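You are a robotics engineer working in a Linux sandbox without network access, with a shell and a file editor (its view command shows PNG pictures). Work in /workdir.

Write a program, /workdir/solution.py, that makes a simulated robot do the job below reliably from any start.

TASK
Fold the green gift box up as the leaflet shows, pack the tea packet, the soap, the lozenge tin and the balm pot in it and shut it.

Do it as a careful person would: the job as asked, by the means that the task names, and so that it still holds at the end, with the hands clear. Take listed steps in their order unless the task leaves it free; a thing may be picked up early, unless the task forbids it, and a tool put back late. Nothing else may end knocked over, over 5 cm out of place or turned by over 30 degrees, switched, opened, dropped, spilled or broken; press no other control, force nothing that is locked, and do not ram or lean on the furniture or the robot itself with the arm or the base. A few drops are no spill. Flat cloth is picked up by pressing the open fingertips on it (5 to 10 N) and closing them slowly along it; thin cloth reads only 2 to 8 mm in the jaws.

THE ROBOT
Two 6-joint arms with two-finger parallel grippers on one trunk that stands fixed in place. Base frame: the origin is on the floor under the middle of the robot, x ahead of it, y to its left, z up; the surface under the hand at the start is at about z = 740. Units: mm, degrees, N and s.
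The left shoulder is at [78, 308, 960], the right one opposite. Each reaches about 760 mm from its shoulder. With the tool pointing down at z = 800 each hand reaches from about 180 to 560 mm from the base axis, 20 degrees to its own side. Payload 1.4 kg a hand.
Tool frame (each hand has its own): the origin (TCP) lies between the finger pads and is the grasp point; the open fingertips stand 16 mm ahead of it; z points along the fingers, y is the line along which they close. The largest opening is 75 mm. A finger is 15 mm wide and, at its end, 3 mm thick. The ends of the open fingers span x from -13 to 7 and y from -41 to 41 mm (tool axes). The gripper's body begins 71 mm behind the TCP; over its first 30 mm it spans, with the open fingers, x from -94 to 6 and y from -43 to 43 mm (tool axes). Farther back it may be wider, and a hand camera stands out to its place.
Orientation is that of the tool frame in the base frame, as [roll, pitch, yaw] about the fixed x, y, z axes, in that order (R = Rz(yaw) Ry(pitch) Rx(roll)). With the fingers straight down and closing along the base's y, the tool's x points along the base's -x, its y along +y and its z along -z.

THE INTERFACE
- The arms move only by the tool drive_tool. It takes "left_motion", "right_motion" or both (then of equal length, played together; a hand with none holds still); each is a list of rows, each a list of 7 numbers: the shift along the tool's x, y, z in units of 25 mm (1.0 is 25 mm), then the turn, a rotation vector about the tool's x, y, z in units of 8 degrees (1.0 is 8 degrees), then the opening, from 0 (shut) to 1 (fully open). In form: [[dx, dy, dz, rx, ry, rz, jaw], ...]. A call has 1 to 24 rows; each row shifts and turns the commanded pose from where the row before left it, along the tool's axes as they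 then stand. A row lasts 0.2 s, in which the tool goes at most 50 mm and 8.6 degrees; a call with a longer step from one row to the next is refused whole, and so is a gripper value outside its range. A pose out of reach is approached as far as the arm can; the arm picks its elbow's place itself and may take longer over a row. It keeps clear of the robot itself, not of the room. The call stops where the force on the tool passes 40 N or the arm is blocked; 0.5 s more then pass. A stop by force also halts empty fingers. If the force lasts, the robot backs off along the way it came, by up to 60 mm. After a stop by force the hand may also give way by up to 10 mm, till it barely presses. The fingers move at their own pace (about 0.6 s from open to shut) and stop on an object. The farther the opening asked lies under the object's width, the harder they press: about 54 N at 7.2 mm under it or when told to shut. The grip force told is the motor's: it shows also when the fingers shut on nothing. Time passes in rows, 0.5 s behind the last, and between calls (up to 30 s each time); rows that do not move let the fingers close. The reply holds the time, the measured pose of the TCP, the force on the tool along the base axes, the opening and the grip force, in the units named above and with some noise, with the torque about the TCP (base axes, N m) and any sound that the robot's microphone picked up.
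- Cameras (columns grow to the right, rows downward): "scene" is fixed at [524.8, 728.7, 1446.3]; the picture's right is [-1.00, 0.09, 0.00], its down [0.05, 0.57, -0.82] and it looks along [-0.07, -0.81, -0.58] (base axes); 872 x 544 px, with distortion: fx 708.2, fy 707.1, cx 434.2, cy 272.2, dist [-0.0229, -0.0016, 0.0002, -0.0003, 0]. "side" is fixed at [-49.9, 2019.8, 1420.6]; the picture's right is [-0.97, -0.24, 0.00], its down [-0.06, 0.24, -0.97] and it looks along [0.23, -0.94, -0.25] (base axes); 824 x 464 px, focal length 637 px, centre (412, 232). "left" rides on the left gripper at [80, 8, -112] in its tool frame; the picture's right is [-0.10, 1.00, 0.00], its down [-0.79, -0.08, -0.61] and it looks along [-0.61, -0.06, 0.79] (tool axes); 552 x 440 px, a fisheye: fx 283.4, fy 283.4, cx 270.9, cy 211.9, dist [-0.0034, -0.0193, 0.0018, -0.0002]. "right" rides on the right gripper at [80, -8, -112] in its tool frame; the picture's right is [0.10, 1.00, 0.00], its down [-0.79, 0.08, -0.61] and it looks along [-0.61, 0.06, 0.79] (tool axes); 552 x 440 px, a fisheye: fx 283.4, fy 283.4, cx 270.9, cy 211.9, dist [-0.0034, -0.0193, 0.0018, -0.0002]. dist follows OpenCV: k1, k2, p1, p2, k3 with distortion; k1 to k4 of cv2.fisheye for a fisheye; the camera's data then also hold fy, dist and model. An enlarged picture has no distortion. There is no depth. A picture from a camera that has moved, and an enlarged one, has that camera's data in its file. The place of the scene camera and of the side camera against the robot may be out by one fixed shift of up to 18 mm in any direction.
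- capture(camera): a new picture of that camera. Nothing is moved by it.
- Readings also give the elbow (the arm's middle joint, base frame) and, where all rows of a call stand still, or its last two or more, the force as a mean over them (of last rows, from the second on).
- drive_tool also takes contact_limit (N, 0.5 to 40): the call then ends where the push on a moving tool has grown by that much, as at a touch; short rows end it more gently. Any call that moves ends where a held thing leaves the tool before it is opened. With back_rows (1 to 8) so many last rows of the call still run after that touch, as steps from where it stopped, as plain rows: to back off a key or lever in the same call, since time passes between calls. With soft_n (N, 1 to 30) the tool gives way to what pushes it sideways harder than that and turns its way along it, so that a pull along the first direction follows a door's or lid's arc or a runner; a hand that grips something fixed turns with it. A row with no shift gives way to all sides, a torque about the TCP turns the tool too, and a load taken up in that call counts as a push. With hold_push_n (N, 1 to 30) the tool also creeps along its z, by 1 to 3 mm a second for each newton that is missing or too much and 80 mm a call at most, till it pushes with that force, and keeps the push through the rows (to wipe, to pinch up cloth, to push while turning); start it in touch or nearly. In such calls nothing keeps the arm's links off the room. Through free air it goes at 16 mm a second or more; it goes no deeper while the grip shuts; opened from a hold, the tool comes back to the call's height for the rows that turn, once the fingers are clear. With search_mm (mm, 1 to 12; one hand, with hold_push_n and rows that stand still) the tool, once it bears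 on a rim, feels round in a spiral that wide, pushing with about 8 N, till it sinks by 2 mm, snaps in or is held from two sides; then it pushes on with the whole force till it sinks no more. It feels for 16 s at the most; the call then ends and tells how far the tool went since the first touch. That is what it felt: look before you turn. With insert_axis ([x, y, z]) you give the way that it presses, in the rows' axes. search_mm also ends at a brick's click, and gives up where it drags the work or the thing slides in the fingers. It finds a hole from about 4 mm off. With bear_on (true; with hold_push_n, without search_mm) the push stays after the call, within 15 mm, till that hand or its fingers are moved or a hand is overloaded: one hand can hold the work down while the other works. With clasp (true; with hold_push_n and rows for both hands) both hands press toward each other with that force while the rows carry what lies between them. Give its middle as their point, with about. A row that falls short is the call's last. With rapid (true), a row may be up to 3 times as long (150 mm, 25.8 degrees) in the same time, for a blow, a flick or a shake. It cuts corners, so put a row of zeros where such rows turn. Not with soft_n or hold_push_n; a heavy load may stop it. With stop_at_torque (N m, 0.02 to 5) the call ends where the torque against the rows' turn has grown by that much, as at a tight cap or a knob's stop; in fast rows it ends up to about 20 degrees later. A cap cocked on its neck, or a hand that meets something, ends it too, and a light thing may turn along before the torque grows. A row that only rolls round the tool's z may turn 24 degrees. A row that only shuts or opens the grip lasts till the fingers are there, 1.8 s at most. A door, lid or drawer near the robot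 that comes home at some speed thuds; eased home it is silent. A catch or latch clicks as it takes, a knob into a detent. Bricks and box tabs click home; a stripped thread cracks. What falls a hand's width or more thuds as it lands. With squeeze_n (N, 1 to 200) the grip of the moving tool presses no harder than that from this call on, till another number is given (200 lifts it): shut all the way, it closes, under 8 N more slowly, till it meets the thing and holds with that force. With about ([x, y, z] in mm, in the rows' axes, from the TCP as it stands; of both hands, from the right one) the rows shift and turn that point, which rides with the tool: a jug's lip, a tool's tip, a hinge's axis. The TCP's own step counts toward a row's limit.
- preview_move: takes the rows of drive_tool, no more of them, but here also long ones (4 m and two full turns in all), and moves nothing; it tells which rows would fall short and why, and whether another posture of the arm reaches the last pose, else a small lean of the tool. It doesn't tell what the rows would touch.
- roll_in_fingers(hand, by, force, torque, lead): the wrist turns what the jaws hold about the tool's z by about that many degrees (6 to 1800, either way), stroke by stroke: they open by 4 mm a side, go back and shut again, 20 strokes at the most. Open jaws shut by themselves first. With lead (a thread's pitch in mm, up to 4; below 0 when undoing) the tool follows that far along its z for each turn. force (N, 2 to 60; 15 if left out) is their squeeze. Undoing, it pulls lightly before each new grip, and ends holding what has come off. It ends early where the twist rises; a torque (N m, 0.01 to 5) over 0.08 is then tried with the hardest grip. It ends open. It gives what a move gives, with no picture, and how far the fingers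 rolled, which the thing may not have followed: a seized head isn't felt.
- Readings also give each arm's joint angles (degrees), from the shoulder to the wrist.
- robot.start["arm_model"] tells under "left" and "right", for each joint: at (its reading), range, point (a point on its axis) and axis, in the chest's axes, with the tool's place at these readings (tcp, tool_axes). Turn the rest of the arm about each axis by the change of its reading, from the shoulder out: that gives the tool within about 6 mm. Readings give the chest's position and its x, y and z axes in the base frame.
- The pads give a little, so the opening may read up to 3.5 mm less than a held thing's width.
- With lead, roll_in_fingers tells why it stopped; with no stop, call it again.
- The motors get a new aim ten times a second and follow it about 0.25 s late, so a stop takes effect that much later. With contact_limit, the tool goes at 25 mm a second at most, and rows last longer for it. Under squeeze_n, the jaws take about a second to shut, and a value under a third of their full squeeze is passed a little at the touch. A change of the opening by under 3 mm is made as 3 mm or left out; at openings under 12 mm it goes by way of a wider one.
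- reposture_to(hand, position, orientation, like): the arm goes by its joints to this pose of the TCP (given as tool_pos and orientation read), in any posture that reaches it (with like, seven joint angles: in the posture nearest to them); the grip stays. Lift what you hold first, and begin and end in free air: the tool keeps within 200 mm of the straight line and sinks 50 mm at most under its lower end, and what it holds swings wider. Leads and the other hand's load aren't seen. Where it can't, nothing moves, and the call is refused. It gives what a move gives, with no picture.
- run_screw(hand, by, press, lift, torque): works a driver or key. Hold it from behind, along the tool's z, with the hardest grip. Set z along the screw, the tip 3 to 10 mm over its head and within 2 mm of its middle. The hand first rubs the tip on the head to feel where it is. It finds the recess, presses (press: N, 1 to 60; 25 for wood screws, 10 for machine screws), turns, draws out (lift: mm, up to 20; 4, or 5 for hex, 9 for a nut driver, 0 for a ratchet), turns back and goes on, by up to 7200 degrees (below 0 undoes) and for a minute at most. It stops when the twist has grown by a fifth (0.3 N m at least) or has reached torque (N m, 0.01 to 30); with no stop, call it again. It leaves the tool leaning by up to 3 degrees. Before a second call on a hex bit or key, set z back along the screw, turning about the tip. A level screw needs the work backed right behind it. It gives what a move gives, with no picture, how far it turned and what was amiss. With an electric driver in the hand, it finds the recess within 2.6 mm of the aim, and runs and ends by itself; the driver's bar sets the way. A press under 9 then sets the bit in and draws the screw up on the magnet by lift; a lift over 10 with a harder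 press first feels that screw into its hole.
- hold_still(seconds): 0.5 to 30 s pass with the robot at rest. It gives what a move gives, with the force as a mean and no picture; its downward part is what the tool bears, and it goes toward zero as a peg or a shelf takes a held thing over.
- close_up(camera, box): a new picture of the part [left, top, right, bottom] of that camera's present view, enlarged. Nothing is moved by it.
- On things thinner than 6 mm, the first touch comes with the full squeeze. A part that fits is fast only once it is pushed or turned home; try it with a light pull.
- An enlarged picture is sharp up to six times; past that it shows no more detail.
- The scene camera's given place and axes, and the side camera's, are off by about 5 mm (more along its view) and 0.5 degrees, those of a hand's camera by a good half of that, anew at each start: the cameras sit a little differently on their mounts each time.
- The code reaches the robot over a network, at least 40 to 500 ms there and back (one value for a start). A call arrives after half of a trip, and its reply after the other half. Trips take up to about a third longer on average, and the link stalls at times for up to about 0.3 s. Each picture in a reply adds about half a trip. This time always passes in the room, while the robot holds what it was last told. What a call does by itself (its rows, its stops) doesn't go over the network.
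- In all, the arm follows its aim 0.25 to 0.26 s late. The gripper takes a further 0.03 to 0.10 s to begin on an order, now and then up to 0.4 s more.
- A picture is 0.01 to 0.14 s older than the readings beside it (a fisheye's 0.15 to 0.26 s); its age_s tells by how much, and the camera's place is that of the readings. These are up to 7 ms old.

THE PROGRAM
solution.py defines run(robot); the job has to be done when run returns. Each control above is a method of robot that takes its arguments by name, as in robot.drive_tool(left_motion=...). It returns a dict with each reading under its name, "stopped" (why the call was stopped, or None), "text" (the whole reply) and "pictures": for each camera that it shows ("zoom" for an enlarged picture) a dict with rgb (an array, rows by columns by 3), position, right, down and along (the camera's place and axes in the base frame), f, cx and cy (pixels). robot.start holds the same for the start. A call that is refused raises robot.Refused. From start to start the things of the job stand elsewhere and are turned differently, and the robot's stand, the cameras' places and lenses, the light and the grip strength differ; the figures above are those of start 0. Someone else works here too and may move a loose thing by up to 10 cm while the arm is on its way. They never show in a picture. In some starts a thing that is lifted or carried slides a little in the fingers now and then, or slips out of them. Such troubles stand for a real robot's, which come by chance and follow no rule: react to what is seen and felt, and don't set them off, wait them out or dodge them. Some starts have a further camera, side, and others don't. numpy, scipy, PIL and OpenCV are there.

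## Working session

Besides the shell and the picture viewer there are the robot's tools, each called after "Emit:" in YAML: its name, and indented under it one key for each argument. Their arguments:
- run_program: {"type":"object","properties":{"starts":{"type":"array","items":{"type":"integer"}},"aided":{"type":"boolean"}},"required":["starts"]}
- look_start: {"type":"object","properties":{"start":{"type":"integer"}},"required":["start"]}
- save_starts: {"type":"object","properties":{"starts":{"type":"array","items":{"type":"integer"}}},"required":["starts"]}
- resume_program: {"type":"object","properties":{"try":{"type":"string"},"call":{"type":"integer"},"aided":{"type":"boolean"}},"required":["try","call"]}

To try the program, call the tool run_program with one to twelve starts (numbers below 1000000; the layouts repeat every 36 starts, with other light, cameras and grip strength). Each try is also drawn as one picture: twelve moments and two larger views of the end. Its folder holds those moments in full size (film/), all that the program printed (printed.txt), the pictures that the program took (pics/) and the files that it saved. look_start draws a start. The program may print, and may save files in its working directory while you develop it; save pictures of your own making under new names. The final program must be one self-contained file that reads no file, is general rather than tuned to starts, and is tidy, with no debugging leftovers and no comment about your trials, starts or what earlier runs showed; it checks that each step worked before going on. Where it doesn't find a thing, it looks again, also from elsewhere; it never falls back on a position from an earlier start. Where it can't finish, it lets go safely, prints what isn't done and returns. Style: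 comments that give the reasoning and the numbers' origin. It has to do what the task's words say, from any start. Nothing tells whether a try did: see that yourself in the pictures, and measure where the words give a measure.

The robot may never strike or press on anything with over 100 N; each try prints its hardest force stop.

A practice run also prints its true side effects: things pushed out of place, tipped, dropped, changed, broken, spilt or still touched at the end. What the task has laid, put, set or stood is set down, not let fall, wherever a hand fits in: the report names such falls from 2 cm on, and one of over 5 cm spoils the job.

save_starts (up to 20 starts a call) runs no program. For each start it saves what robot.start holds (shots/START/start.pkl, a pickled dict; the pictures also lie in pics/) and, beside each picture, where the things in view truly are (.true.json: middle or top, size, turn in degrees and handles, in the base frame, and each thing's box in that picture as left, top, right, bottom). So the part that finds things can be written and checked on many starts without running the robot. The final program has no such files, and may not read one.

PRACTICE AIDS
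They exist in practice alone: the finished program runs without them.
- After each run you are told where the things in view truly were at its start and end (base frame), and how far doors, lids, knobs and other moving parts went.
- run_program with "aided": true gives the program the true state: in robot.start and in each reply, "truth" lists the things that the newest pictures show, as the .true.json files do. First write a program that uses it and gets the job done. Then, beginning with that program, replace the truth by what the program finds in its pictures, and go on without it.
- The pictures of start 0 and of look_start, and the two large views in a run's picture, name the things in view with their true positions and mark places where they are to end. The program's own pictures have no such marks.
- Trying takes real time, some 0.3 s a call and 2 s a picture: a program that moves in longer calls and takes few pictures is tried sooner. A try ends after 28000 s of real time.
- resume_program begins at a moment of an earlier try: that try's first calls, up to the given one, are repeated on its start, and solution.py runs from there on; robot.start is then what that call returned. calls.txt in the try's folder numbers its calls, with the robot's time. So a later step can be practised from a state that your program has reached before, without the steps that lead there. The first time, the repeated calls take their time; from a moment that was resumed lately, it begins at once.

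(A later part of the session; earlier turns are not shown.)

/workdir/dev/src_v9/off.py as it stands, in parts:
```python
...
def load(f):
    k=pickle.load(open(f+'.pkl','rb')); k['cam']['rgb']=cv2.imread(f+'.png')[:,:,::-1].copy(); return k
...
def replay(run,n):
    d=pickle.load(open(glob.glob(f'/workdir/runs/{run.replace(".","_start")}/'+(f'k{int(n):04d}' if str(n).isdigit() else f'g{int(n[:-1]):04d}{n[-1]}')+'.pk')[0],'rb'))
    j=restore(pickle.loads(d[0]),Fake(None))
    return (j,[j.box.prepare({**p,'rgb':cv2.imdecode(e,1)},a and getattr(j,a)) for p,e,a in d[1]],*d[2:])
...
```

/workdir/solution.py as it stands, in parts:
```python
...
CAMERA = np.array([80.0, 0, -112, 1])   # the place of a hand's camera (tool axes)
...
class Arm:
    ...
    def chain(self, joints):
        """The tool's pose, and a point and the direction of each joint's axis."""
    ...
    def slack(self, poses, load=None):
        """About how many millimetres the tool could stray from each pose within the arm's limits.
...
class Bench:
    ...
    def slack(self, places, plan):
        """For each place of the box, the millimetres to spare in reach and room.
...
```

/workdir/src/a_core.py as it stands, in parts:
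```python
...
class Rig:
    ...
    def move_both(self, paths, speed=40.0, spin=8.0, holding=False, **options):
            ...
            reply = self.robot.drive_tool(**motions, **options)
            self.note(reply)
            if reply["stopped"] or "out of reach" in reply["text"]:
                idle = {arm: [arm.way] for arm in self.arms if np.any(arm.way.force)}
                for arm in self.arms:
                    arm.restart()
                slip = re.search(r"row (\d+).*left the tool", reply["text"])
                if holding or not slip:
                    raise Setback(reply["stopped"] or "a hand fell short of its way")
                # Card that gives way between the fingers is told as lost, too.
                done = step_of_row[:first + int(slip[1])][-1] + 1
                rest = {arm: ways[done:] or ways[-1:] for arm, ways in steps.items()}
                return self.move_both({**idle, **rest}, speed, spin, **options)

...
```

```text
truly, parts that move: green gift box right front ear turns from 90 (shut) to 0 (open) degrees: -0 at the start, -10.7 to 160.2 on the way, 89.6 at the end; green gift box right side turns from 90 (shut) to 0 (open) degrees: 0 at the start, 0 to 141 on the way, 89.8 at the end; green gift box front wall turns from 90 (shut) to 0 (open) degrees: -0 at the start, -0.1 to 101.4 on the way, 89.5 at the end; green gift box wall top turns from 90 (shut) to 0 (open) degrees: -0 at the start, -0 to 87.5 on the way, 81.7 at the end; green gift box inner wall turns from 90 (shut) to 0 (open) degrees: -0 at the start, -0 to 106.9 on the way, 97.4 at the end; green gift box right back ear turns from 90 (shut) to 0 (open) degrees: 0 at the start, -10.7 to 160.1 on the way, 89.8 at the end; green gift box back wall turns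 from 90 (shut) to 0 (open) degrees: -0 at the start, -0.3 to 90.5 on the way, 87.6 at the end; green gift box left front ear turns from 90 (shut) to 0 (open) degrees: -0 at the start, -7 to 160.1 on the way, 89.6 at the end

start 97: the program ran to its end; ended at 1085 s after 618 calls; force stops 0; side effects: none; picture: runs/081_start97/film.png
truly, at the start (base frame, mm): green gift box middle [424.0, -193.0, 741.0], turned -171.0 degrees; tea packet middle [394.0, 82.0, 758.0], turned -92.0 degrees; green gift box inside top [425.0, -194.0, 742.0], turned -171.0 degrees; soap middle [400.0, 178.0, 758.0], turned -92.0 degrees; lozenge tin middle [484.0, 173.0, 757.0], turned -92.0 degrees; balm pot middle [478.0, 77.0, 757.0], turned -94.0 degrees; green gift box right side middle [315.0, -210.0, 741.0], turned to 0.0 degrees (shut 90.0, open 0.0); green gift box right front ear middle [299.0, -109.0, 741.0], turned to -0.0 degrees (shut 90.0, open 0.0); green gift box front wall middle [409.0, -94.0, 741.0], turned to -0.0 degrees (shut 90.0, open 0.0); green gift box wall top middle [405.0, -67.0, 741.0], turned to -0.0 degrees (shut 90.0, open 0.0); green gift box right back ear middle [331.0, -308.0, 741.0], turned to 0.0 degrees (shut 90.0, open 0.0); green gift box inner wall middle [401.0, -41.0, 741.0], turned to -0.0 degrees (shut 90.0, open 0.0); green gift box back wall middle [440.0, -291.0, 741.0], turned to -0.0 degrees (shut 90.0, open 0.0); green gift box left side middle [534.0, -175.0, 741.0], turned to 0.0 degrees (shut 90.0, open 0.0); green gift box left front ear middle [518.0, -75.0, 741.0], turned to -0.0 degrees (shut 90.0, open 0.0); green gift box left back ear middle [549.0, -274.0, 741.0], turned to 0.0 degrees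 (shut 90.0, open 0.0)
truly, at the end (base frame, mm): green gift box middle [402.0, -127.0, 741.0], turned -175.0 degrees; tea packet middle [377.0, -160.0, 752.0], turned -176.0 degrees; green gift box inside top [402.0, -129.0, 742.0], turned -175.0 degrees; soap middle [435.0, -100.0, 752.0], turned 4.0 degrees; lozenge tin middle [360.0, -104.0, 751.0], turned 4.0 degrees; balm pot middle [444.0, -157.0, 752.0], turned -137.0 degrees; green gift box right back ear middle [348.0, -205.0, 766.0], turned to 89.6 degrees (shut 90.0, open 0.0); green gift box back wall middle [408.0, -204.0, 766.0], turned to 87.7 degrees (shut 90.0, open 0.0); goods board middle [439.0, 128.0, 744.0], turned -94.0 degrees; green gift box left back ear middle [467.0, -195.0, 765.0], turned to 89.5 degrees (shut 90.0, open 0.0); green gift box right lid wing middle [322.0, -138.0, 768.0], turned to 97.1 degrees (shut 90.0, open 0.0); green gift box right side middle [316.0, -134.0, 766.0], turned to 89.6 degrees (shut 90.0, open 0.0); green gift box lid middle [402.0, -134.0, 787.0], turned to 94.8 degrees (shut 90.0, open 0.0); green gift box left lid wing middle [482.0, -125.0, 768.0], turned to 97.2 degrees (shut 90.0, open 0.0); green gift box left side middle [488.0, -121.0, 766.0], turned to 89.7 degrees (shut 90.0, open 0.0); green gift box right front ear middle [339.0, -59.0, 766.0], turned to 89.6 degrees (shut 90.0, open 0.0)
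truly, parts that move: green gift box right side turns from 90 (shut) to 0 (open) degrees: 0 at the start, 0 to 144.6 on the way, 89.6 at the end; green gift box right front ear turns from 90 (shut) to 0 (open) degrees: -0 at the start, -14.6 to 161 on the way, 89.6 at the end; green gift box front wall turns from 90 (shut) to 0 (open) degrees: -0 at the start, -0.1 to 90.6 on the way, 89.4 at the end; green gift box wall top turns from 90 (shut) to 0 (open) degrees: -0 at the start, -0 to 104.8 on the way, 84.3 at the end; green gift box right back ear turns from 90 (shut) to 0 (open) degrees: 0 at the start, -14.6 to 160.7 on the way, 89.6 at the end; green gift box inner wall turns from 90 (shut) to 0 (open) degrees: -0 at the start, -0 to 108.7 on the way, 94.9 at the end; green gift box back wall turns from 90 (shut) to 0 (open) degrees: -0 at the start, -0.2 to 90.5 on the way, 87.7 at the end; green gift box left side turns from 90 (shut) to 0 (open) degrees: 0 at the start, 0 to 146.1 on the way, 89.7 at the end
```

```bash
cd /workdir/src; mkdir -p ../dev/src_v10; cp [a-z]_*.py ../dev/src_v10/; for s in 56 68; do ./lg 081.$s 200 500 | sed -E "s/NOTE right hand row [0-9]+ \(row ([0-9]+): the arm would meet the robot's body; short by ([0-9.]+) mm and [0-9.]+ degrees\)/BODY r\1 \2/g; s/a hand fell short of its way//g" | cut -c1-1400; done; for d in ../runs/081_start{8,9}*; do echo ${d: -2} $(grep -E "!!|at 40|FAILED|short by" $d/log.txt | cut -c1-60 | tr '\n' ';'); done | cut -c1-420
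```

```text
== 081_start56; >282,-442,154; 205 fold_ear lbe lbe:93; 231 inn p11; >336,-316,167; 244 inn p14 p18 p19 p21 p23 p25 p26 p= p= p= p=; TROUBLE it did not come right in 12 tries; end 397 627.7 real 1148

== 081_start68; 234 BODY r10 6.0 J 41 30 133 -19 103 85; 224 pinch inn !! ; 236 BODY r3 18.0 J 40 30 134 -20 103 85; 243 BODY r3 7.0 J 52 27 109 58 86 7; 242 carry 296,-129,129 !! ; 242 pinch inn !! ; 251 BODY r4 14.0 J 51 24 111 57 87 6; 250 carry 296,-129,129 !! ; 250 pinch inn !! ; 260 BODY r1 4.0 J 52 29 107 58 86 6; 257 carry 296,-129,129 !! ; 257 pinch inn !! ; 267 BODY r4 4.0 J 52 28 109 58 86 7; 266 carry 296,-129,129 !! ; 266 pinch inn !! ; 276 BODY r1 5.0 J 52 27 109 58 86 6; 273 carry 296,-129,129 !! ; 273 pinch inn !! ; 283 BODY r4 12.0 J 51 25 111 57 86 6; 282 carry 296,-129,129 !! ; 282 pinch inn !! ; 293 BODY r1 3.0 J 52 29 107 58 86 6; 290 carry 297,-129,129 !! ; 290 pinch inn !! ; 301 BODY r4 26.0 J 50 21 114 57 87 6; 300 carry 297,-129,129 !! ; 300 pinch inn !! ; 311 BODY r1 3.0 J 52 29 107 58 86 7; 308 carry 297,-129,129 !! ; 308 pinch inn !! ; 319 BODY r4 28.0 J 50 20 114 57 87 6; 318 carry 297,-129,129 !! ; 318 pinch inn !! ; TROUBLE it did not come right in 12 tries; end 326 508.8 real 878
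86 67 NOTE stopped in row 3 (right hand): at 40 N J -4 63 68 ;48 pinch rs !! stopped in row 3 (right hand): the force on t;
87 443 pinch lw !! stopped in row 11 (right hand): the arm was ;
88
89
90
93 21 look tea packet 380 [0.21, 0.21, 0.14, 0.08, 0.09, 0.01,;
94
95
96 103 pinch ls !! stopped in row 10 (right hand): the arm was ;
97
```

```bash
cd /workdir/src; grep -l preview_move e*.py t*.py ../runs/*/solution.py | tail -3; cat > t22.py <<'E'
from off import *
j,*_=replay('076.72','476t'); a=j.right
for q in ((52,27,109,58,86,7),(50,20,114,57,87,6),(52,29,107,58,86,6),(41,30,133,-19,103,85)):
    p,pts,_=a.chain(np.array(q,float)); print(q,'tcp',np.int32(p[:3,3]),'cam',np.int32(p[:3]@CAMERA),'body',np.int32(p[:3]@(-40,0,-70,1)),a.slack(p))
E
python3 t22.py; ./l2 081.56 240 275 | cut -c1-170; ./l2 081.68 195 240 | cut -c1-170
```

```text
../runs/081_start95/solution.py
../runs/081_start96/solution.py
../runs/081_start97/solution.py
(52, 27, 109, 58, 86, 7) tcp [202 -90 838] cam [ 170 -128  967] body [244 -52 896] 9.145050935785065
(50, 20, 114, 57, 87, 6) tcp [ 203 -107  853] cam [ 165 -149  979] body [243 -72 914] 8.475512901404812
(52, 29, 107, 58, 86, 6) tcp [207 -84 834] cam [ 176 -123  962] body [249 -46 892] 14.201973642606646
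(41, 30, 133, -19, 103, 85) tcp [375 -18 770] cam [263  19 840] body [358 -64 835] 29.597922870746032

== 081_start56
244  look rs  433/490 282 -438 148  
246  look r  123/128 282 -438 148  
256  look rs  348/401 329 -318 168  
244 carry 330,-318,168 | 336 -316 167
258  look r  127/133 329 -318 168  
269  look rs  473/513 328 -320 168  
244 pinch inn | 335 -318 168 inn:14
271  look r  125/131 328 -320 168  
269 pinch inn | 335 -321 168 inn:18
TROUBLE it did not come right in 12 tries
end 397 627.7 real 1148

== 081_start68
197  look rs  416/473 306 -15 214  
199  look r  144/145 306 -15 214  
209  look rs  358/384 292 -109 134  
197 carry 293,-110,134 | 287 -109 134
211  look r  138/139 292 -109 134  
224  look rs  383/416 292 -115 136  
197 pinch inn | 288 -116 136 inn:6
226  look r  136/137 292 -115 136  
234  NOTE right hand row 10 (row 10: the arm would meet the robot's body; short by 6.0 mm and 1.0 degrees) J 41 30 133 -19 103 85
224 pinch inn !! a hand fell short of its way
236  NOTE right hand row 3 (row 3: the arm would meet the robot's body; short by 18.0 mm and 0.0 degrees) J 40 30 134 -20 103 85
TROUBLE it did not come right in 12 tries
end 326 508.8 real 878
```

```bash
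cd /workdir/runs; grep -l "robot.preview_move\|\.preview_move(" */solution.py | tail -4; f=$(grep -l "\.preview_move(" */solution.py | tail -1); ls $(dirname $f) | head; sed -n '/^def script/,/^CHECK/p' $f | grep -v ^CHECK | cut -c1-240 | head -30; head -c 600 $(dirname $f)/log.txt
```

```text
005_start4/solution.py
064_start0/solution.py
070_start54/solution.py
074_start56/solution.py
calls.txt
film
film.png
log.txt
pics
prev.pk
printed.txt
solution.py
def script(j):
    a=j.right; j.park(j.left); rng=np.random.default_rng(0); out=[]
    j.go(a,leaning(a,np.array([430.,-250,850])))
    while len(out)<1500:
        q=rng.uniform([-90,-30,40,-60,50,-115],[75,70,165,81,130,115]); P,pts,_=a.chain(q); tip=apply(P,TIP)
        if not(745<tip[2]<900 and tip[0]>120 and P[2,2]<-cos(62)): continue
        if min(pts[3][0],pts[4][0])>235 and a.slack(P)>25: continue
        if ((q<a.limits[0]+1)|(q>a.limits[1])).any() or a.slack(P)<-45 or pts[3][0]<40: continue
        mid=shift(70,0,0)@P; rows=[]; cur=a.reading
        for p in (mid,P):
            s=inv(cur)@p; cur=p; rows.append(np.r_[s[:3,3]/25,turn_of(s)/8,1].tolist())
        try: r=j.rig.robot.robot.preview_move(right_motion=rows)['text']
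        except Exception as e: r='EXC'+str(e)
        out.append((q,r))
    pickle.dump(out,open('prev.pk','wb'))

end 2 4.2 real 384
```

```bash
cd /workdir/src; cat > t22.py <<'E'
from off import *
from collections import Counter
D=pickle.load(open('/workdir/runs/074_start56/prev.pk','rb'))
C=Counter(re.sub(r'[-\d.]+','#',r)[:230] for q,r in D)
for k,v in C.most_common(6): print(v,k.replace('\n','|'))
print([r for q,r in D if 'body' in r][0][:500])
E
python3 t22.py | cut -c1-520
```

```text
1028 every row is in reach
91 right hand would fall short: row # (row #: joint # at its end (# is at the shoulder); short by # mm and # degrees; another posture of the arm reaches the last pose)
80 right hand would fall short: row # (row #: the arm would meet the robot's body; short by # mm and # degrees; no clear posture reaches the last pose from here; it does with the tool turned by [#, #, #] degrees about the base axes)
65 right hand would fall short: row #, # (row #: joint # at its end (# is at the shoulder); short by # mm and # degrees; another posture of the arm reaches the last pose)
63 right hand would fall short: row # (row #: the arm would meet the robot's body; short by # mm and # degrees; no clear posture reaches the last pose from here)
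56 right hand would fall short: row # (row #: the arm can't take that pose from this posture; short by # mm and # degrees; another posture of the arm reaches the last pose)
right hand would fall short: row 2 (row 2: the arm would meet the robot's body; short by 18.0 mm and 0.0 degrees; no clear posture reaches the last pose from here; it does with the tool turned by [-28.0, 8.0, -8.0] degrees about the base axes)
```

```bash
cd /workdir/src; ls; cat mkfinal; wc -l *.py | tail -50
```

```text
a_core.py
b_box.py
c_see.py
d_goods.py
e1.py
e2.py
e3.py
e4.py
e5.py
e6.py
e7.py
e_bench.py
ed.py
f_fold.py
full.py
g_job.py
h_run.py
l2
lg
mk
mkfinal
mos.py
off.py
t1.py
t10.py
t11.py
t12.py
t13.py
t14.py
t15.py
t16.py
t17.py
t18.py
t19.py
t2.py
t20.py
t21.py
t22.py
t23.py
t3.py
t4.py
t5.py
t6.py
t7.py
t8.py
t9.py
y_draw.py
z_dev.py
#!/bin/sh
cd /workdir/src && cat [a-h]_*.py > ../solution.py && python3 -m py_compile ../solution.py && wc -l ../solution.py
   382 a_core.py
   130 b_box.py
   441 c_see.py
   152 d_goods.py
    13 e1.py
    11 e2.py
    19 e3.py
     3 e4.py
    25 e5.py
    94 e6.py
    15 e7.py
   279 e_bench.py
     6 ed.py
   358 f_fold.py
     5 full.py
   224 g_job.py
    13 h_run.py
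    16 mos.py
    23 off.py
     8 t1.py
    15 t10.py
    11 t11.py
     4 t12.py
    14 t13.py
    14 t14.py
    10 t15.py
    29 t16.py
    14 t17.py
    31 t18.py
    28 t19.py
    19 t2.py
    23 t20.py
    27 t21.py
     6 t22.py
    18 t23.py
    11 t3.py
    18 t4.py
    11 t5.py
     8 t6.py
    27 t7.py
    10 t8.py
    27 t9.py
    32 y_draw.py
    96 z_dev.py
  2720 total
```

```bash
cd /workdir/src; cat a_core.py
```

```text
"""Fold the gift box, pack the four goods and shut it."""
import re
from collections import namedtuple
from contextlib import suppress
from itertools import chain

import cv2
import numpy as np
from scipy.optimize import least_squares
from scipy.spatial.transform import Rotation

TABLE = 740.0   # height of the table top, from the task
HALF = 0.8      # half the card's thickness: the jaws read 1.6 mm on it
UP = np.array([0.0, 0.0, 1.0])


class Trouble(Exception):
    """A step could not be done; the text says why."""


class Setback(Trouble):
    """A move went wrong in a way that another try may mend."""


# --------------------------------------------------------------------------
# Poses (4 x 4 matrices; mm and degrees)
# --------------------------------------------------------------------------

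def unit(v):
    v = np.asarray(v, float)
    return v / (np.linalg.norm(v, axis=-1, keepdims=True) + 1e-12)


def sin(degrees):
    return np.sin(np.radians(degrees))


def cos(degrees):
    return np.cos(np.radians(degrees))


def acos(value):
    return np.degrees(np.arccos(np.clip(value, -1, 1)))


def asin(value):
    return 90 - acos(value)


def heading(x, y):
    return np.degrees(np.arctan2(y, x))


def wrap(degrees, period=360.0):
    return (degrees + period / 2) % period - period / 2


def shift(x, y, z):
    pose = np.eye(4)
    pose[:3, 3] = x, y, z
    return pose


def turn(vector, about=(0, 0, 0)):
    """The turn by a rotation vector about a point."""
    pose = np.eye(4)
    pose[:3, :3] = cv2.Rodrigues(np.radians(np.asarray(vector, float)))[0]
    pose[:3, 3] = about - pose[:3, :3] @ about
    return pose


def lying(x, y, yaw):
    """The pose of card on the table, or a stack of them."""
    pose = np.tile(shift(0, 0, TABLE + HALF), np.shape(yaw) + (1, 1))
    pose[..., 0, :] = np.stack([cos(yaw), -sin(yaw), 0 * yaw, x], -1)
    pose[..., 1, :] = np.stack([sin(yaw), cos(yaw), 0 * yaw, y], -1)
    return pose


def turn_of(pose):
    return Rotation.from_matrix(pose[:3, :3]).as_rotvec(degrees=True)


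def frame(x, y, z, origin=(0, 0, 0)):
    """The pose with these axes, made square since given axes are rounded."""
    u, _, v = np.linalg.svd(np.column_stack([x, y, z]))
    pose = shift(*origin)
    pose[:3, :3] = u @ v
    return pose


def inv(pose):
    return np.linalg.inv(pose)


def apply(pose, points):
    return np.asarray(points, float) @ pose[:3, :3].T + pose[:3, 3]


def between(a, b, part):
    pose = a @ turn(turn_of(inv(a) @ b) * part)
    pose[:3, 3] += (b - a)[:3, 3] * part
    return pose


def gap(a, b):
    """Distance and angle between two poses."""
    return np.linalg.norm((b - a)[:3, 3]), np.linalg.norm(turn_of(inv(a) @ b))


def nudge(values, about=(0, 0, 0)):
    """A small shift (first three values) and turn (last three)."""
    return shift(*values[:3]) @ turn(values[3:], about)


def twists(points, directions):
    """Per degree about each axis: how the origin shifts, and the turn in radians."""
    spin = np.radians(np.atleast_2d(directions))
    return np.hstack([np.cross(points, spin), spin])


def nudge_twists(about):
    return np.vstack([np.eye(3, 6), twists(about, np.eye(3))])


# --------------------------------------------------------------------------
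# The arms
# --------------------------------------------------------------------------

TIP = np.array([3.0, 0.0, 16.0])   # foremost point of the rounded fingertips
WIDE = 75.0                        # largest opening
CAMERA = np.array([80.0, 0, -112, 1])   # the place of a hand's camera (tool axes)
WORK = np.array([400.0, -200.0, TABLE])   # any point amid the work: pivot of corrections

# A point of a path: the tool's true pose, the opening (None: as before), and
# the force that the point `at` of the tool is to exert there.
Way = namedtuple("Way", "pose jaw force at", defaults=(None, (0, 0, 0), TIP))


def placed(pose, way):
    """A way point that is given in the axes of `pose`, in the axes outside it."""
    return way._replace(pose=pose @ way.pose, force=pose[:3, :3] @ way.force)


def lifted(way, height):
    """The way point in free air that far above a given one."""
    return Way(shift(0, 0, height) @ way.pose, way.jaw, at=way.at)


class Arm:
    """One arm: its kinematics, its errors, and what it was last told."""

    JOINTS = [0, 1, 3, 4, 5, 6]   # the third of the seven readings is always zero
    # Nm per radian, from the joints' lag against the force read while pressing:
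    # 80 and 10 in the motors, less a tenth for the links' own give.
    STIFFNESS = np.array([73.0, 73, 72, 9.5, 8.8, 8.8])
    # Degrees by which friction leaves each joint short of its command.
    FRICTION = np.array([0.2, 0.35, 0.3, 0.3, 0.2, 0.25])
    # Facing ahead with the upper arm upright and the hand straight down.
    SQUARE = np.array([0.0, 0, 90, 90, 90, 0])

    def __init__(self, name, start):
        self.name = name
        model = start["arm_model"][name]
        chest = np.round(start["chest position"])
        self.home = np.array(model["at"])[self.JOINTS]
        self.limits = np.array(model["range"], float)[self.JOINTS].T
        self.limits[0, 2] = 24   # the elbow is straight at 14; keep some bend in hand
        self.limits[1, 3] = 81   # the wrist may meet its stop 7 degrees before the given one
        self.points = np.array(model["point"])[self.JOINTS] + chest
        self.axes = unit(np.array(model["axis"])[self.JOINTS])
        self.tool = frame(*model["tool_axes"], np.array(model["tcp"]) + chest)
        tool, (_, shoulder, elbow, wrist, cross, _), axes = self.chain(self.SQUARE)
        self.mirror = np.sign(axes[0, 2])   # the left arm's joints count the other way round
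        self.shoulder = shoulder - self.points[0]
        self.links = np.linalg.norm(elbow - shoulder), np.linalg.norm(wrist - elbow), wrist[2] - cross[2]
        self.crook = heading(*(wrist - elbow)[::2])
        self.cross = apply(inv(tool), wrist - UP * self.links[2])   # where the last two axes meet
        self.offsets = np.zeros(6)   # true joint angles less their readings
        self.footing = np.eye(4)     # what is left of the error beside those
        self.note(start)
        self.restart()
        self.jaw = min(WIDE, self.width)

    def chain(self, joints):
        """The tool's pose, and a point and the direction of each joint's axis."""
        pose, points, axes = np.eye(4), [], []
        for point, axis, angle in zip(self.points, self.axes, joints - self.home):
            points.append(apply(pose, point))
            axes.append(pose[:3, :3] @ axis)
            pose = pose @ turn(axis * angle, point)
        return pose @ self.tool, np.array(points), np.array(axes)

    def solve(self, pose):
        """Joint angles for a pose, or for a stack of them, whatever their limits.

        Beyond the arm's length the elbow's angle falls on by a degree per millimetre.
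        """
        upper, fore, drop = self.links
        x, y, z = (pose[..., :3, :3] @ self.cross + pose[..., :3, 3] - self.points[0]).T
        facing = heading(x, y)
        ahead = Rotation.from_rotvec(np.multiply.outer(-facing, UP), degrees=True)
        pitch, lean, roll = (ahead * Rotation.from_matrix(pose[..., :3, :3] * [-1, 1, -1])
                             ).as_euler("YXZ", degrees=True).T
        out = np.hypot(x, y) + drop * sin(pitch) - self.shoulder[0]
        up = z + drop * cos(pitch) - self.shoulder[2]
        span = np.hypot(out, up)
        bend = acos((span ** 2 - upper ** 2 - fore ** 2) / (2 * upper * fore))
        elbow = bend + self.crook - np.maximum(0, span - upper - fore)
        bend = np.maximum(bend, self.limits[0, 2] - self.crook)
        lift = heading(up, out) - heading(upper + fore * cos(bend), fore * sin(bend))
        return np.stack([self.mirror * facing, lift, elbow, pitch - lift - bend - self.crook + 180,
                         90 - self.mirror * lean, -self.mirror * roll], -1)

    def note(self, reply):
        """Take in the readings of a reply."""
        self.reading = shift(*reply[self.name + "_tool_pos"])
        self.reading[:3, :3] = Rotation.from_euler(
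            "xyz", reply[self.name + "_orientation"], degrees=True).as_matrix()
        self.joints = self.solve(self.reading)
        self.width = reply[self.name + "_gripper_width"]
        self.grip = reply[self.name + "_finger_force"]
        self.force = np.array(reply[self.name + "_wrist_force"])

    def restart(self):
        """At the start and after a stop the commanded pose is the measured one."""
        self.command = self.reading
        self.drag = np.zeros(6)   # the friction that the command makes up for
        self.way = Way(self.pose)

    def level_with(self, part):
        """At rest in free air: put that part of the tool's lag down to the command.

        Rows are relative and the command itself is never told, so this both
        keeps the reckoning of it true and makes the next move take out the lag.
        """
        self.command = between(self.command, self.chain(self.joints + self.drag)[0], part)

    @property
    def pose(self):
        return self.footing @ self.chain(self.joints + self.offsets)[0]

    def posture(self, pose):
        """The joints' readings at which the tool truly has a pose."""
        return self.solve(inv(self.footing) @ pose) - self.offsets

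    def levers(self, way):
        """Each joint's torque (N m) per newton along each axis."""
        pose, points, axes = self.chain(self.solve(way.pose))
        return np.cross(axes, apply(pose, way.at) - points) / 1000

    def strain(self, way):
        """The joints are springs: degrees to command beyond their place for a force."""
        return np.degrees(self.levers(way) @ way.force / self.STIFFNESS)

    def slack(self, poses, load=None):
        """About how many millimetres the tool could stray from each pose within the arm's limits.

        These bind the command, which under the force of a way point `load` lies beyond the pose.
        """
        joints, strain = self.posture(poses), 0.0
        if load:
            strain, bent = self.strain(load), self.solve(load.pose)
            poses = poses @ inv(self.chain(bent)[0]) @ self.chain(bent + strain)[0]
        margins = np.minimum(joints + np.minimum(strain, 0) - self.limits[0],
                             self.limits[1] - joints - np.maximum(strain, 0))
        margins[..., 2] -= 12   # a nearly straight elbow's friction is read as a large force
        # What the gripper's body and its camera keep from the front edge of the beam
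        # that bears the shoulders: fitted to the answers of preview_move.
        x, y = np.moveaxis(poses[..., :2, :] @ (-40, 0, -70, 1), -1, 0)
        body = np.hypot(np.maximum(0, x - 100), np.maximum(0, np.abs(y) - 440)) - 135
        camera = np.linalg.norm(np.maximum(0, poses[..., 0:3:2, :] @ CAMERA - (100, 815)), axis=-1) - 85
        return np.min([(margins * [3, 3, 1, 3, 3, 3]).min(-1), body, camera], 0)

    def reaches(self, *ways):
        return all(self.slack(way.pose, way) > 3 for way in ways)

    def outward(self, point):
        """The level direction from this arm's shoulder to a point."""
        return unit((point - self.points[0]) * [1, 1, 0])

    def aim(self, way):
        """Go on to a way point; gives the pose to command for it."""
        joints = self.posture(way.pose)
        self.drag = np.clip(self.drag + joints - self.posture(self.way.pose), -self.FRICTION, self.FRICTION)
        self.way, self.jaw = way, way.jaw
        return self.chain(np.clip(joints + self.strain(way) + self.drag, *self.limits))[0]

    def steps(self, ways, speed, spin):
        """Way points one row apart, at most `speed` mm and `spin` degrees."""
        last, steps = self.way._replace(jaw=self.jaw), []
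        for way in ways:
            way = way._replace(jaw=last.jaw if way.jaw is None else way.jaw)
            far, angle = gap(last.pose, way.pose)
            # The joints take up a load at different paces: over 6 N a row the tip skids.
            push = np.linalg.norm(np.subtract(way.force, last.force))
            count = max(1, int(np.ceil(max(far / speed, angle / spin, push / 6) - 1e-6)))
            for part in np.arange(1, count + 1) / count:
                steps.append(Way(between(last.pose, way.pose, part), *(
                    np.multiply(a, 1 - part) + np.multiply(b, part) for a, b in zip(last[1:], way[1:]))))
            last = way
        return steps


class Rig:
    """Moves the arms along paths given as true poses."""

    def __init__(self, robot):
        self.robot = robot
        self.left, self.right = (Arm(name, robot.start) for name in ("left", "right"))
        self.arms = (self.left, self.right)
        self.clicks = 0   # as heard by the microphone

    def note(self, reply):
        for arm in self.arms:
            arm.note(reply)
        self.clicks += reply["text"].count("click")

    def wait(self, seconds):
        self.note(self.robot.hold_still(seconds=seconds))

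    def move(self, arm, *ways, **options):
        self.move_both({arm: ways}, **options)

    def move_both(self, paths, speed=40.0, spin=8.0, holding=False, **options):
        """Play the arms' paths together; a stop is a setback."""
        steps = {arm: arm.steps(ways, speed, spin) for arm, ways in paths.items()}
        rows, step_of_row = {arm: [] for arm in paths}, []
        for index in range(max(map(len, steps.values()))):
            aims = {arm: arm.aim(ways[min(index, len(ways) - 1)]) for arm, ways in steps.items()}
            # The interface refuses rows of over 50 mm or 8.6 degrees.
            parts = 1 + int(max(np.divide(gap(arm.command, aims[arm]), (49, 8.5)).max()
                                for arm in paths))
            step_of_row += [index] * parts
            for arm in paths:
                for left in range(parts, 0, -1):
                    pose = between(arm.command, aims[arm], 1 / left)
                    step, arm.command = inv(arm.command) @ pose, pose
                    row = np.r_[step[:3, 3] / 25, turn_of(step) / 8, np.clip(arm.jaw / WIDE, 0, 1)]
                    rows[arm].append(row.tolist())
        for first in range(0, len(step_of_row), 24):
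            motions = {arm.name + "_motion": rows[arm][first:first + 24] for arm in paths}
            reply = self.robot.drive_tool(**motions, **options)
            self.note(reply)
            if reply["stopped"] or "out of reach" in reply["text"]:
                idle = {arm: [arm.way] for arm in self.arms if np.any(arm.way.force)}
                for arm in self.arms:
                    arm.restart()
                slip = re.search(r"row (\d+).*left the tool", reply["text"])
                if holding or not slip:
                    raise Setback(reply["stopped"] or "a hand fell short of its way")
                # Card that gives way between the fingers is told as lost, too.
                done = step_of_row[:first + int(slip[1])][-1] + 1
                rest = {arm: ways[done:] or ways[-1:] for arm, ways in steps.items()}
                return self.move_both({**idle, **rest}, speed, spin, **options)

    def settle(self, arm, **options):
        """In free air: take out what the tool still lies off its way point."""
        for _ in range(3):
            if gap(arm.pose, arm.way.pose)[0] < 1.5:
                return
            arm.level_with(0.75)   # the rest may be friction, which changes sign
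            self.move(arm, arm.way, **options)

    def route(self, arm, goal, height):
        """From rest in free air: way points up to `height`, across and down to the goal."""
        arm.level_with(1.0)
        ends = [shift(0, 0, max(0.0, height - pose[2, 3])) @ pose for pose in (arm.way.pose, goal.pose)]
        here, there = np.clip(arm.solve(np.array(ends)), *arm.limits)
        ways = [Way(ends[0])] if ends[0][2, 3] > arm.way.pose[2, 3] + 1 else []
        # Turning as the joints would keeps the wrist's roll within its range.
        count = 1 + int(np.abs(there - here).max() / 40)
        for part in np.arange(1, count + 1) / count:
            pose = arm.chain(here + (there - here) * part)[0]
            if ends[0][2, :3] @ ends[1][2, :3] > cos(3):   # equally tilted ends: a load stays level
                up = pose[:3, :3] @ ends[1][2, :3]
                pose = turn(unit(np.cross(up, UP)) * acos(up[2])) @ pose
            pose[:3, 3] = between(*ends, part)[:3, 3]
            ways.append(Way(pose, goal.jaw))
        return ways + [goal]
```

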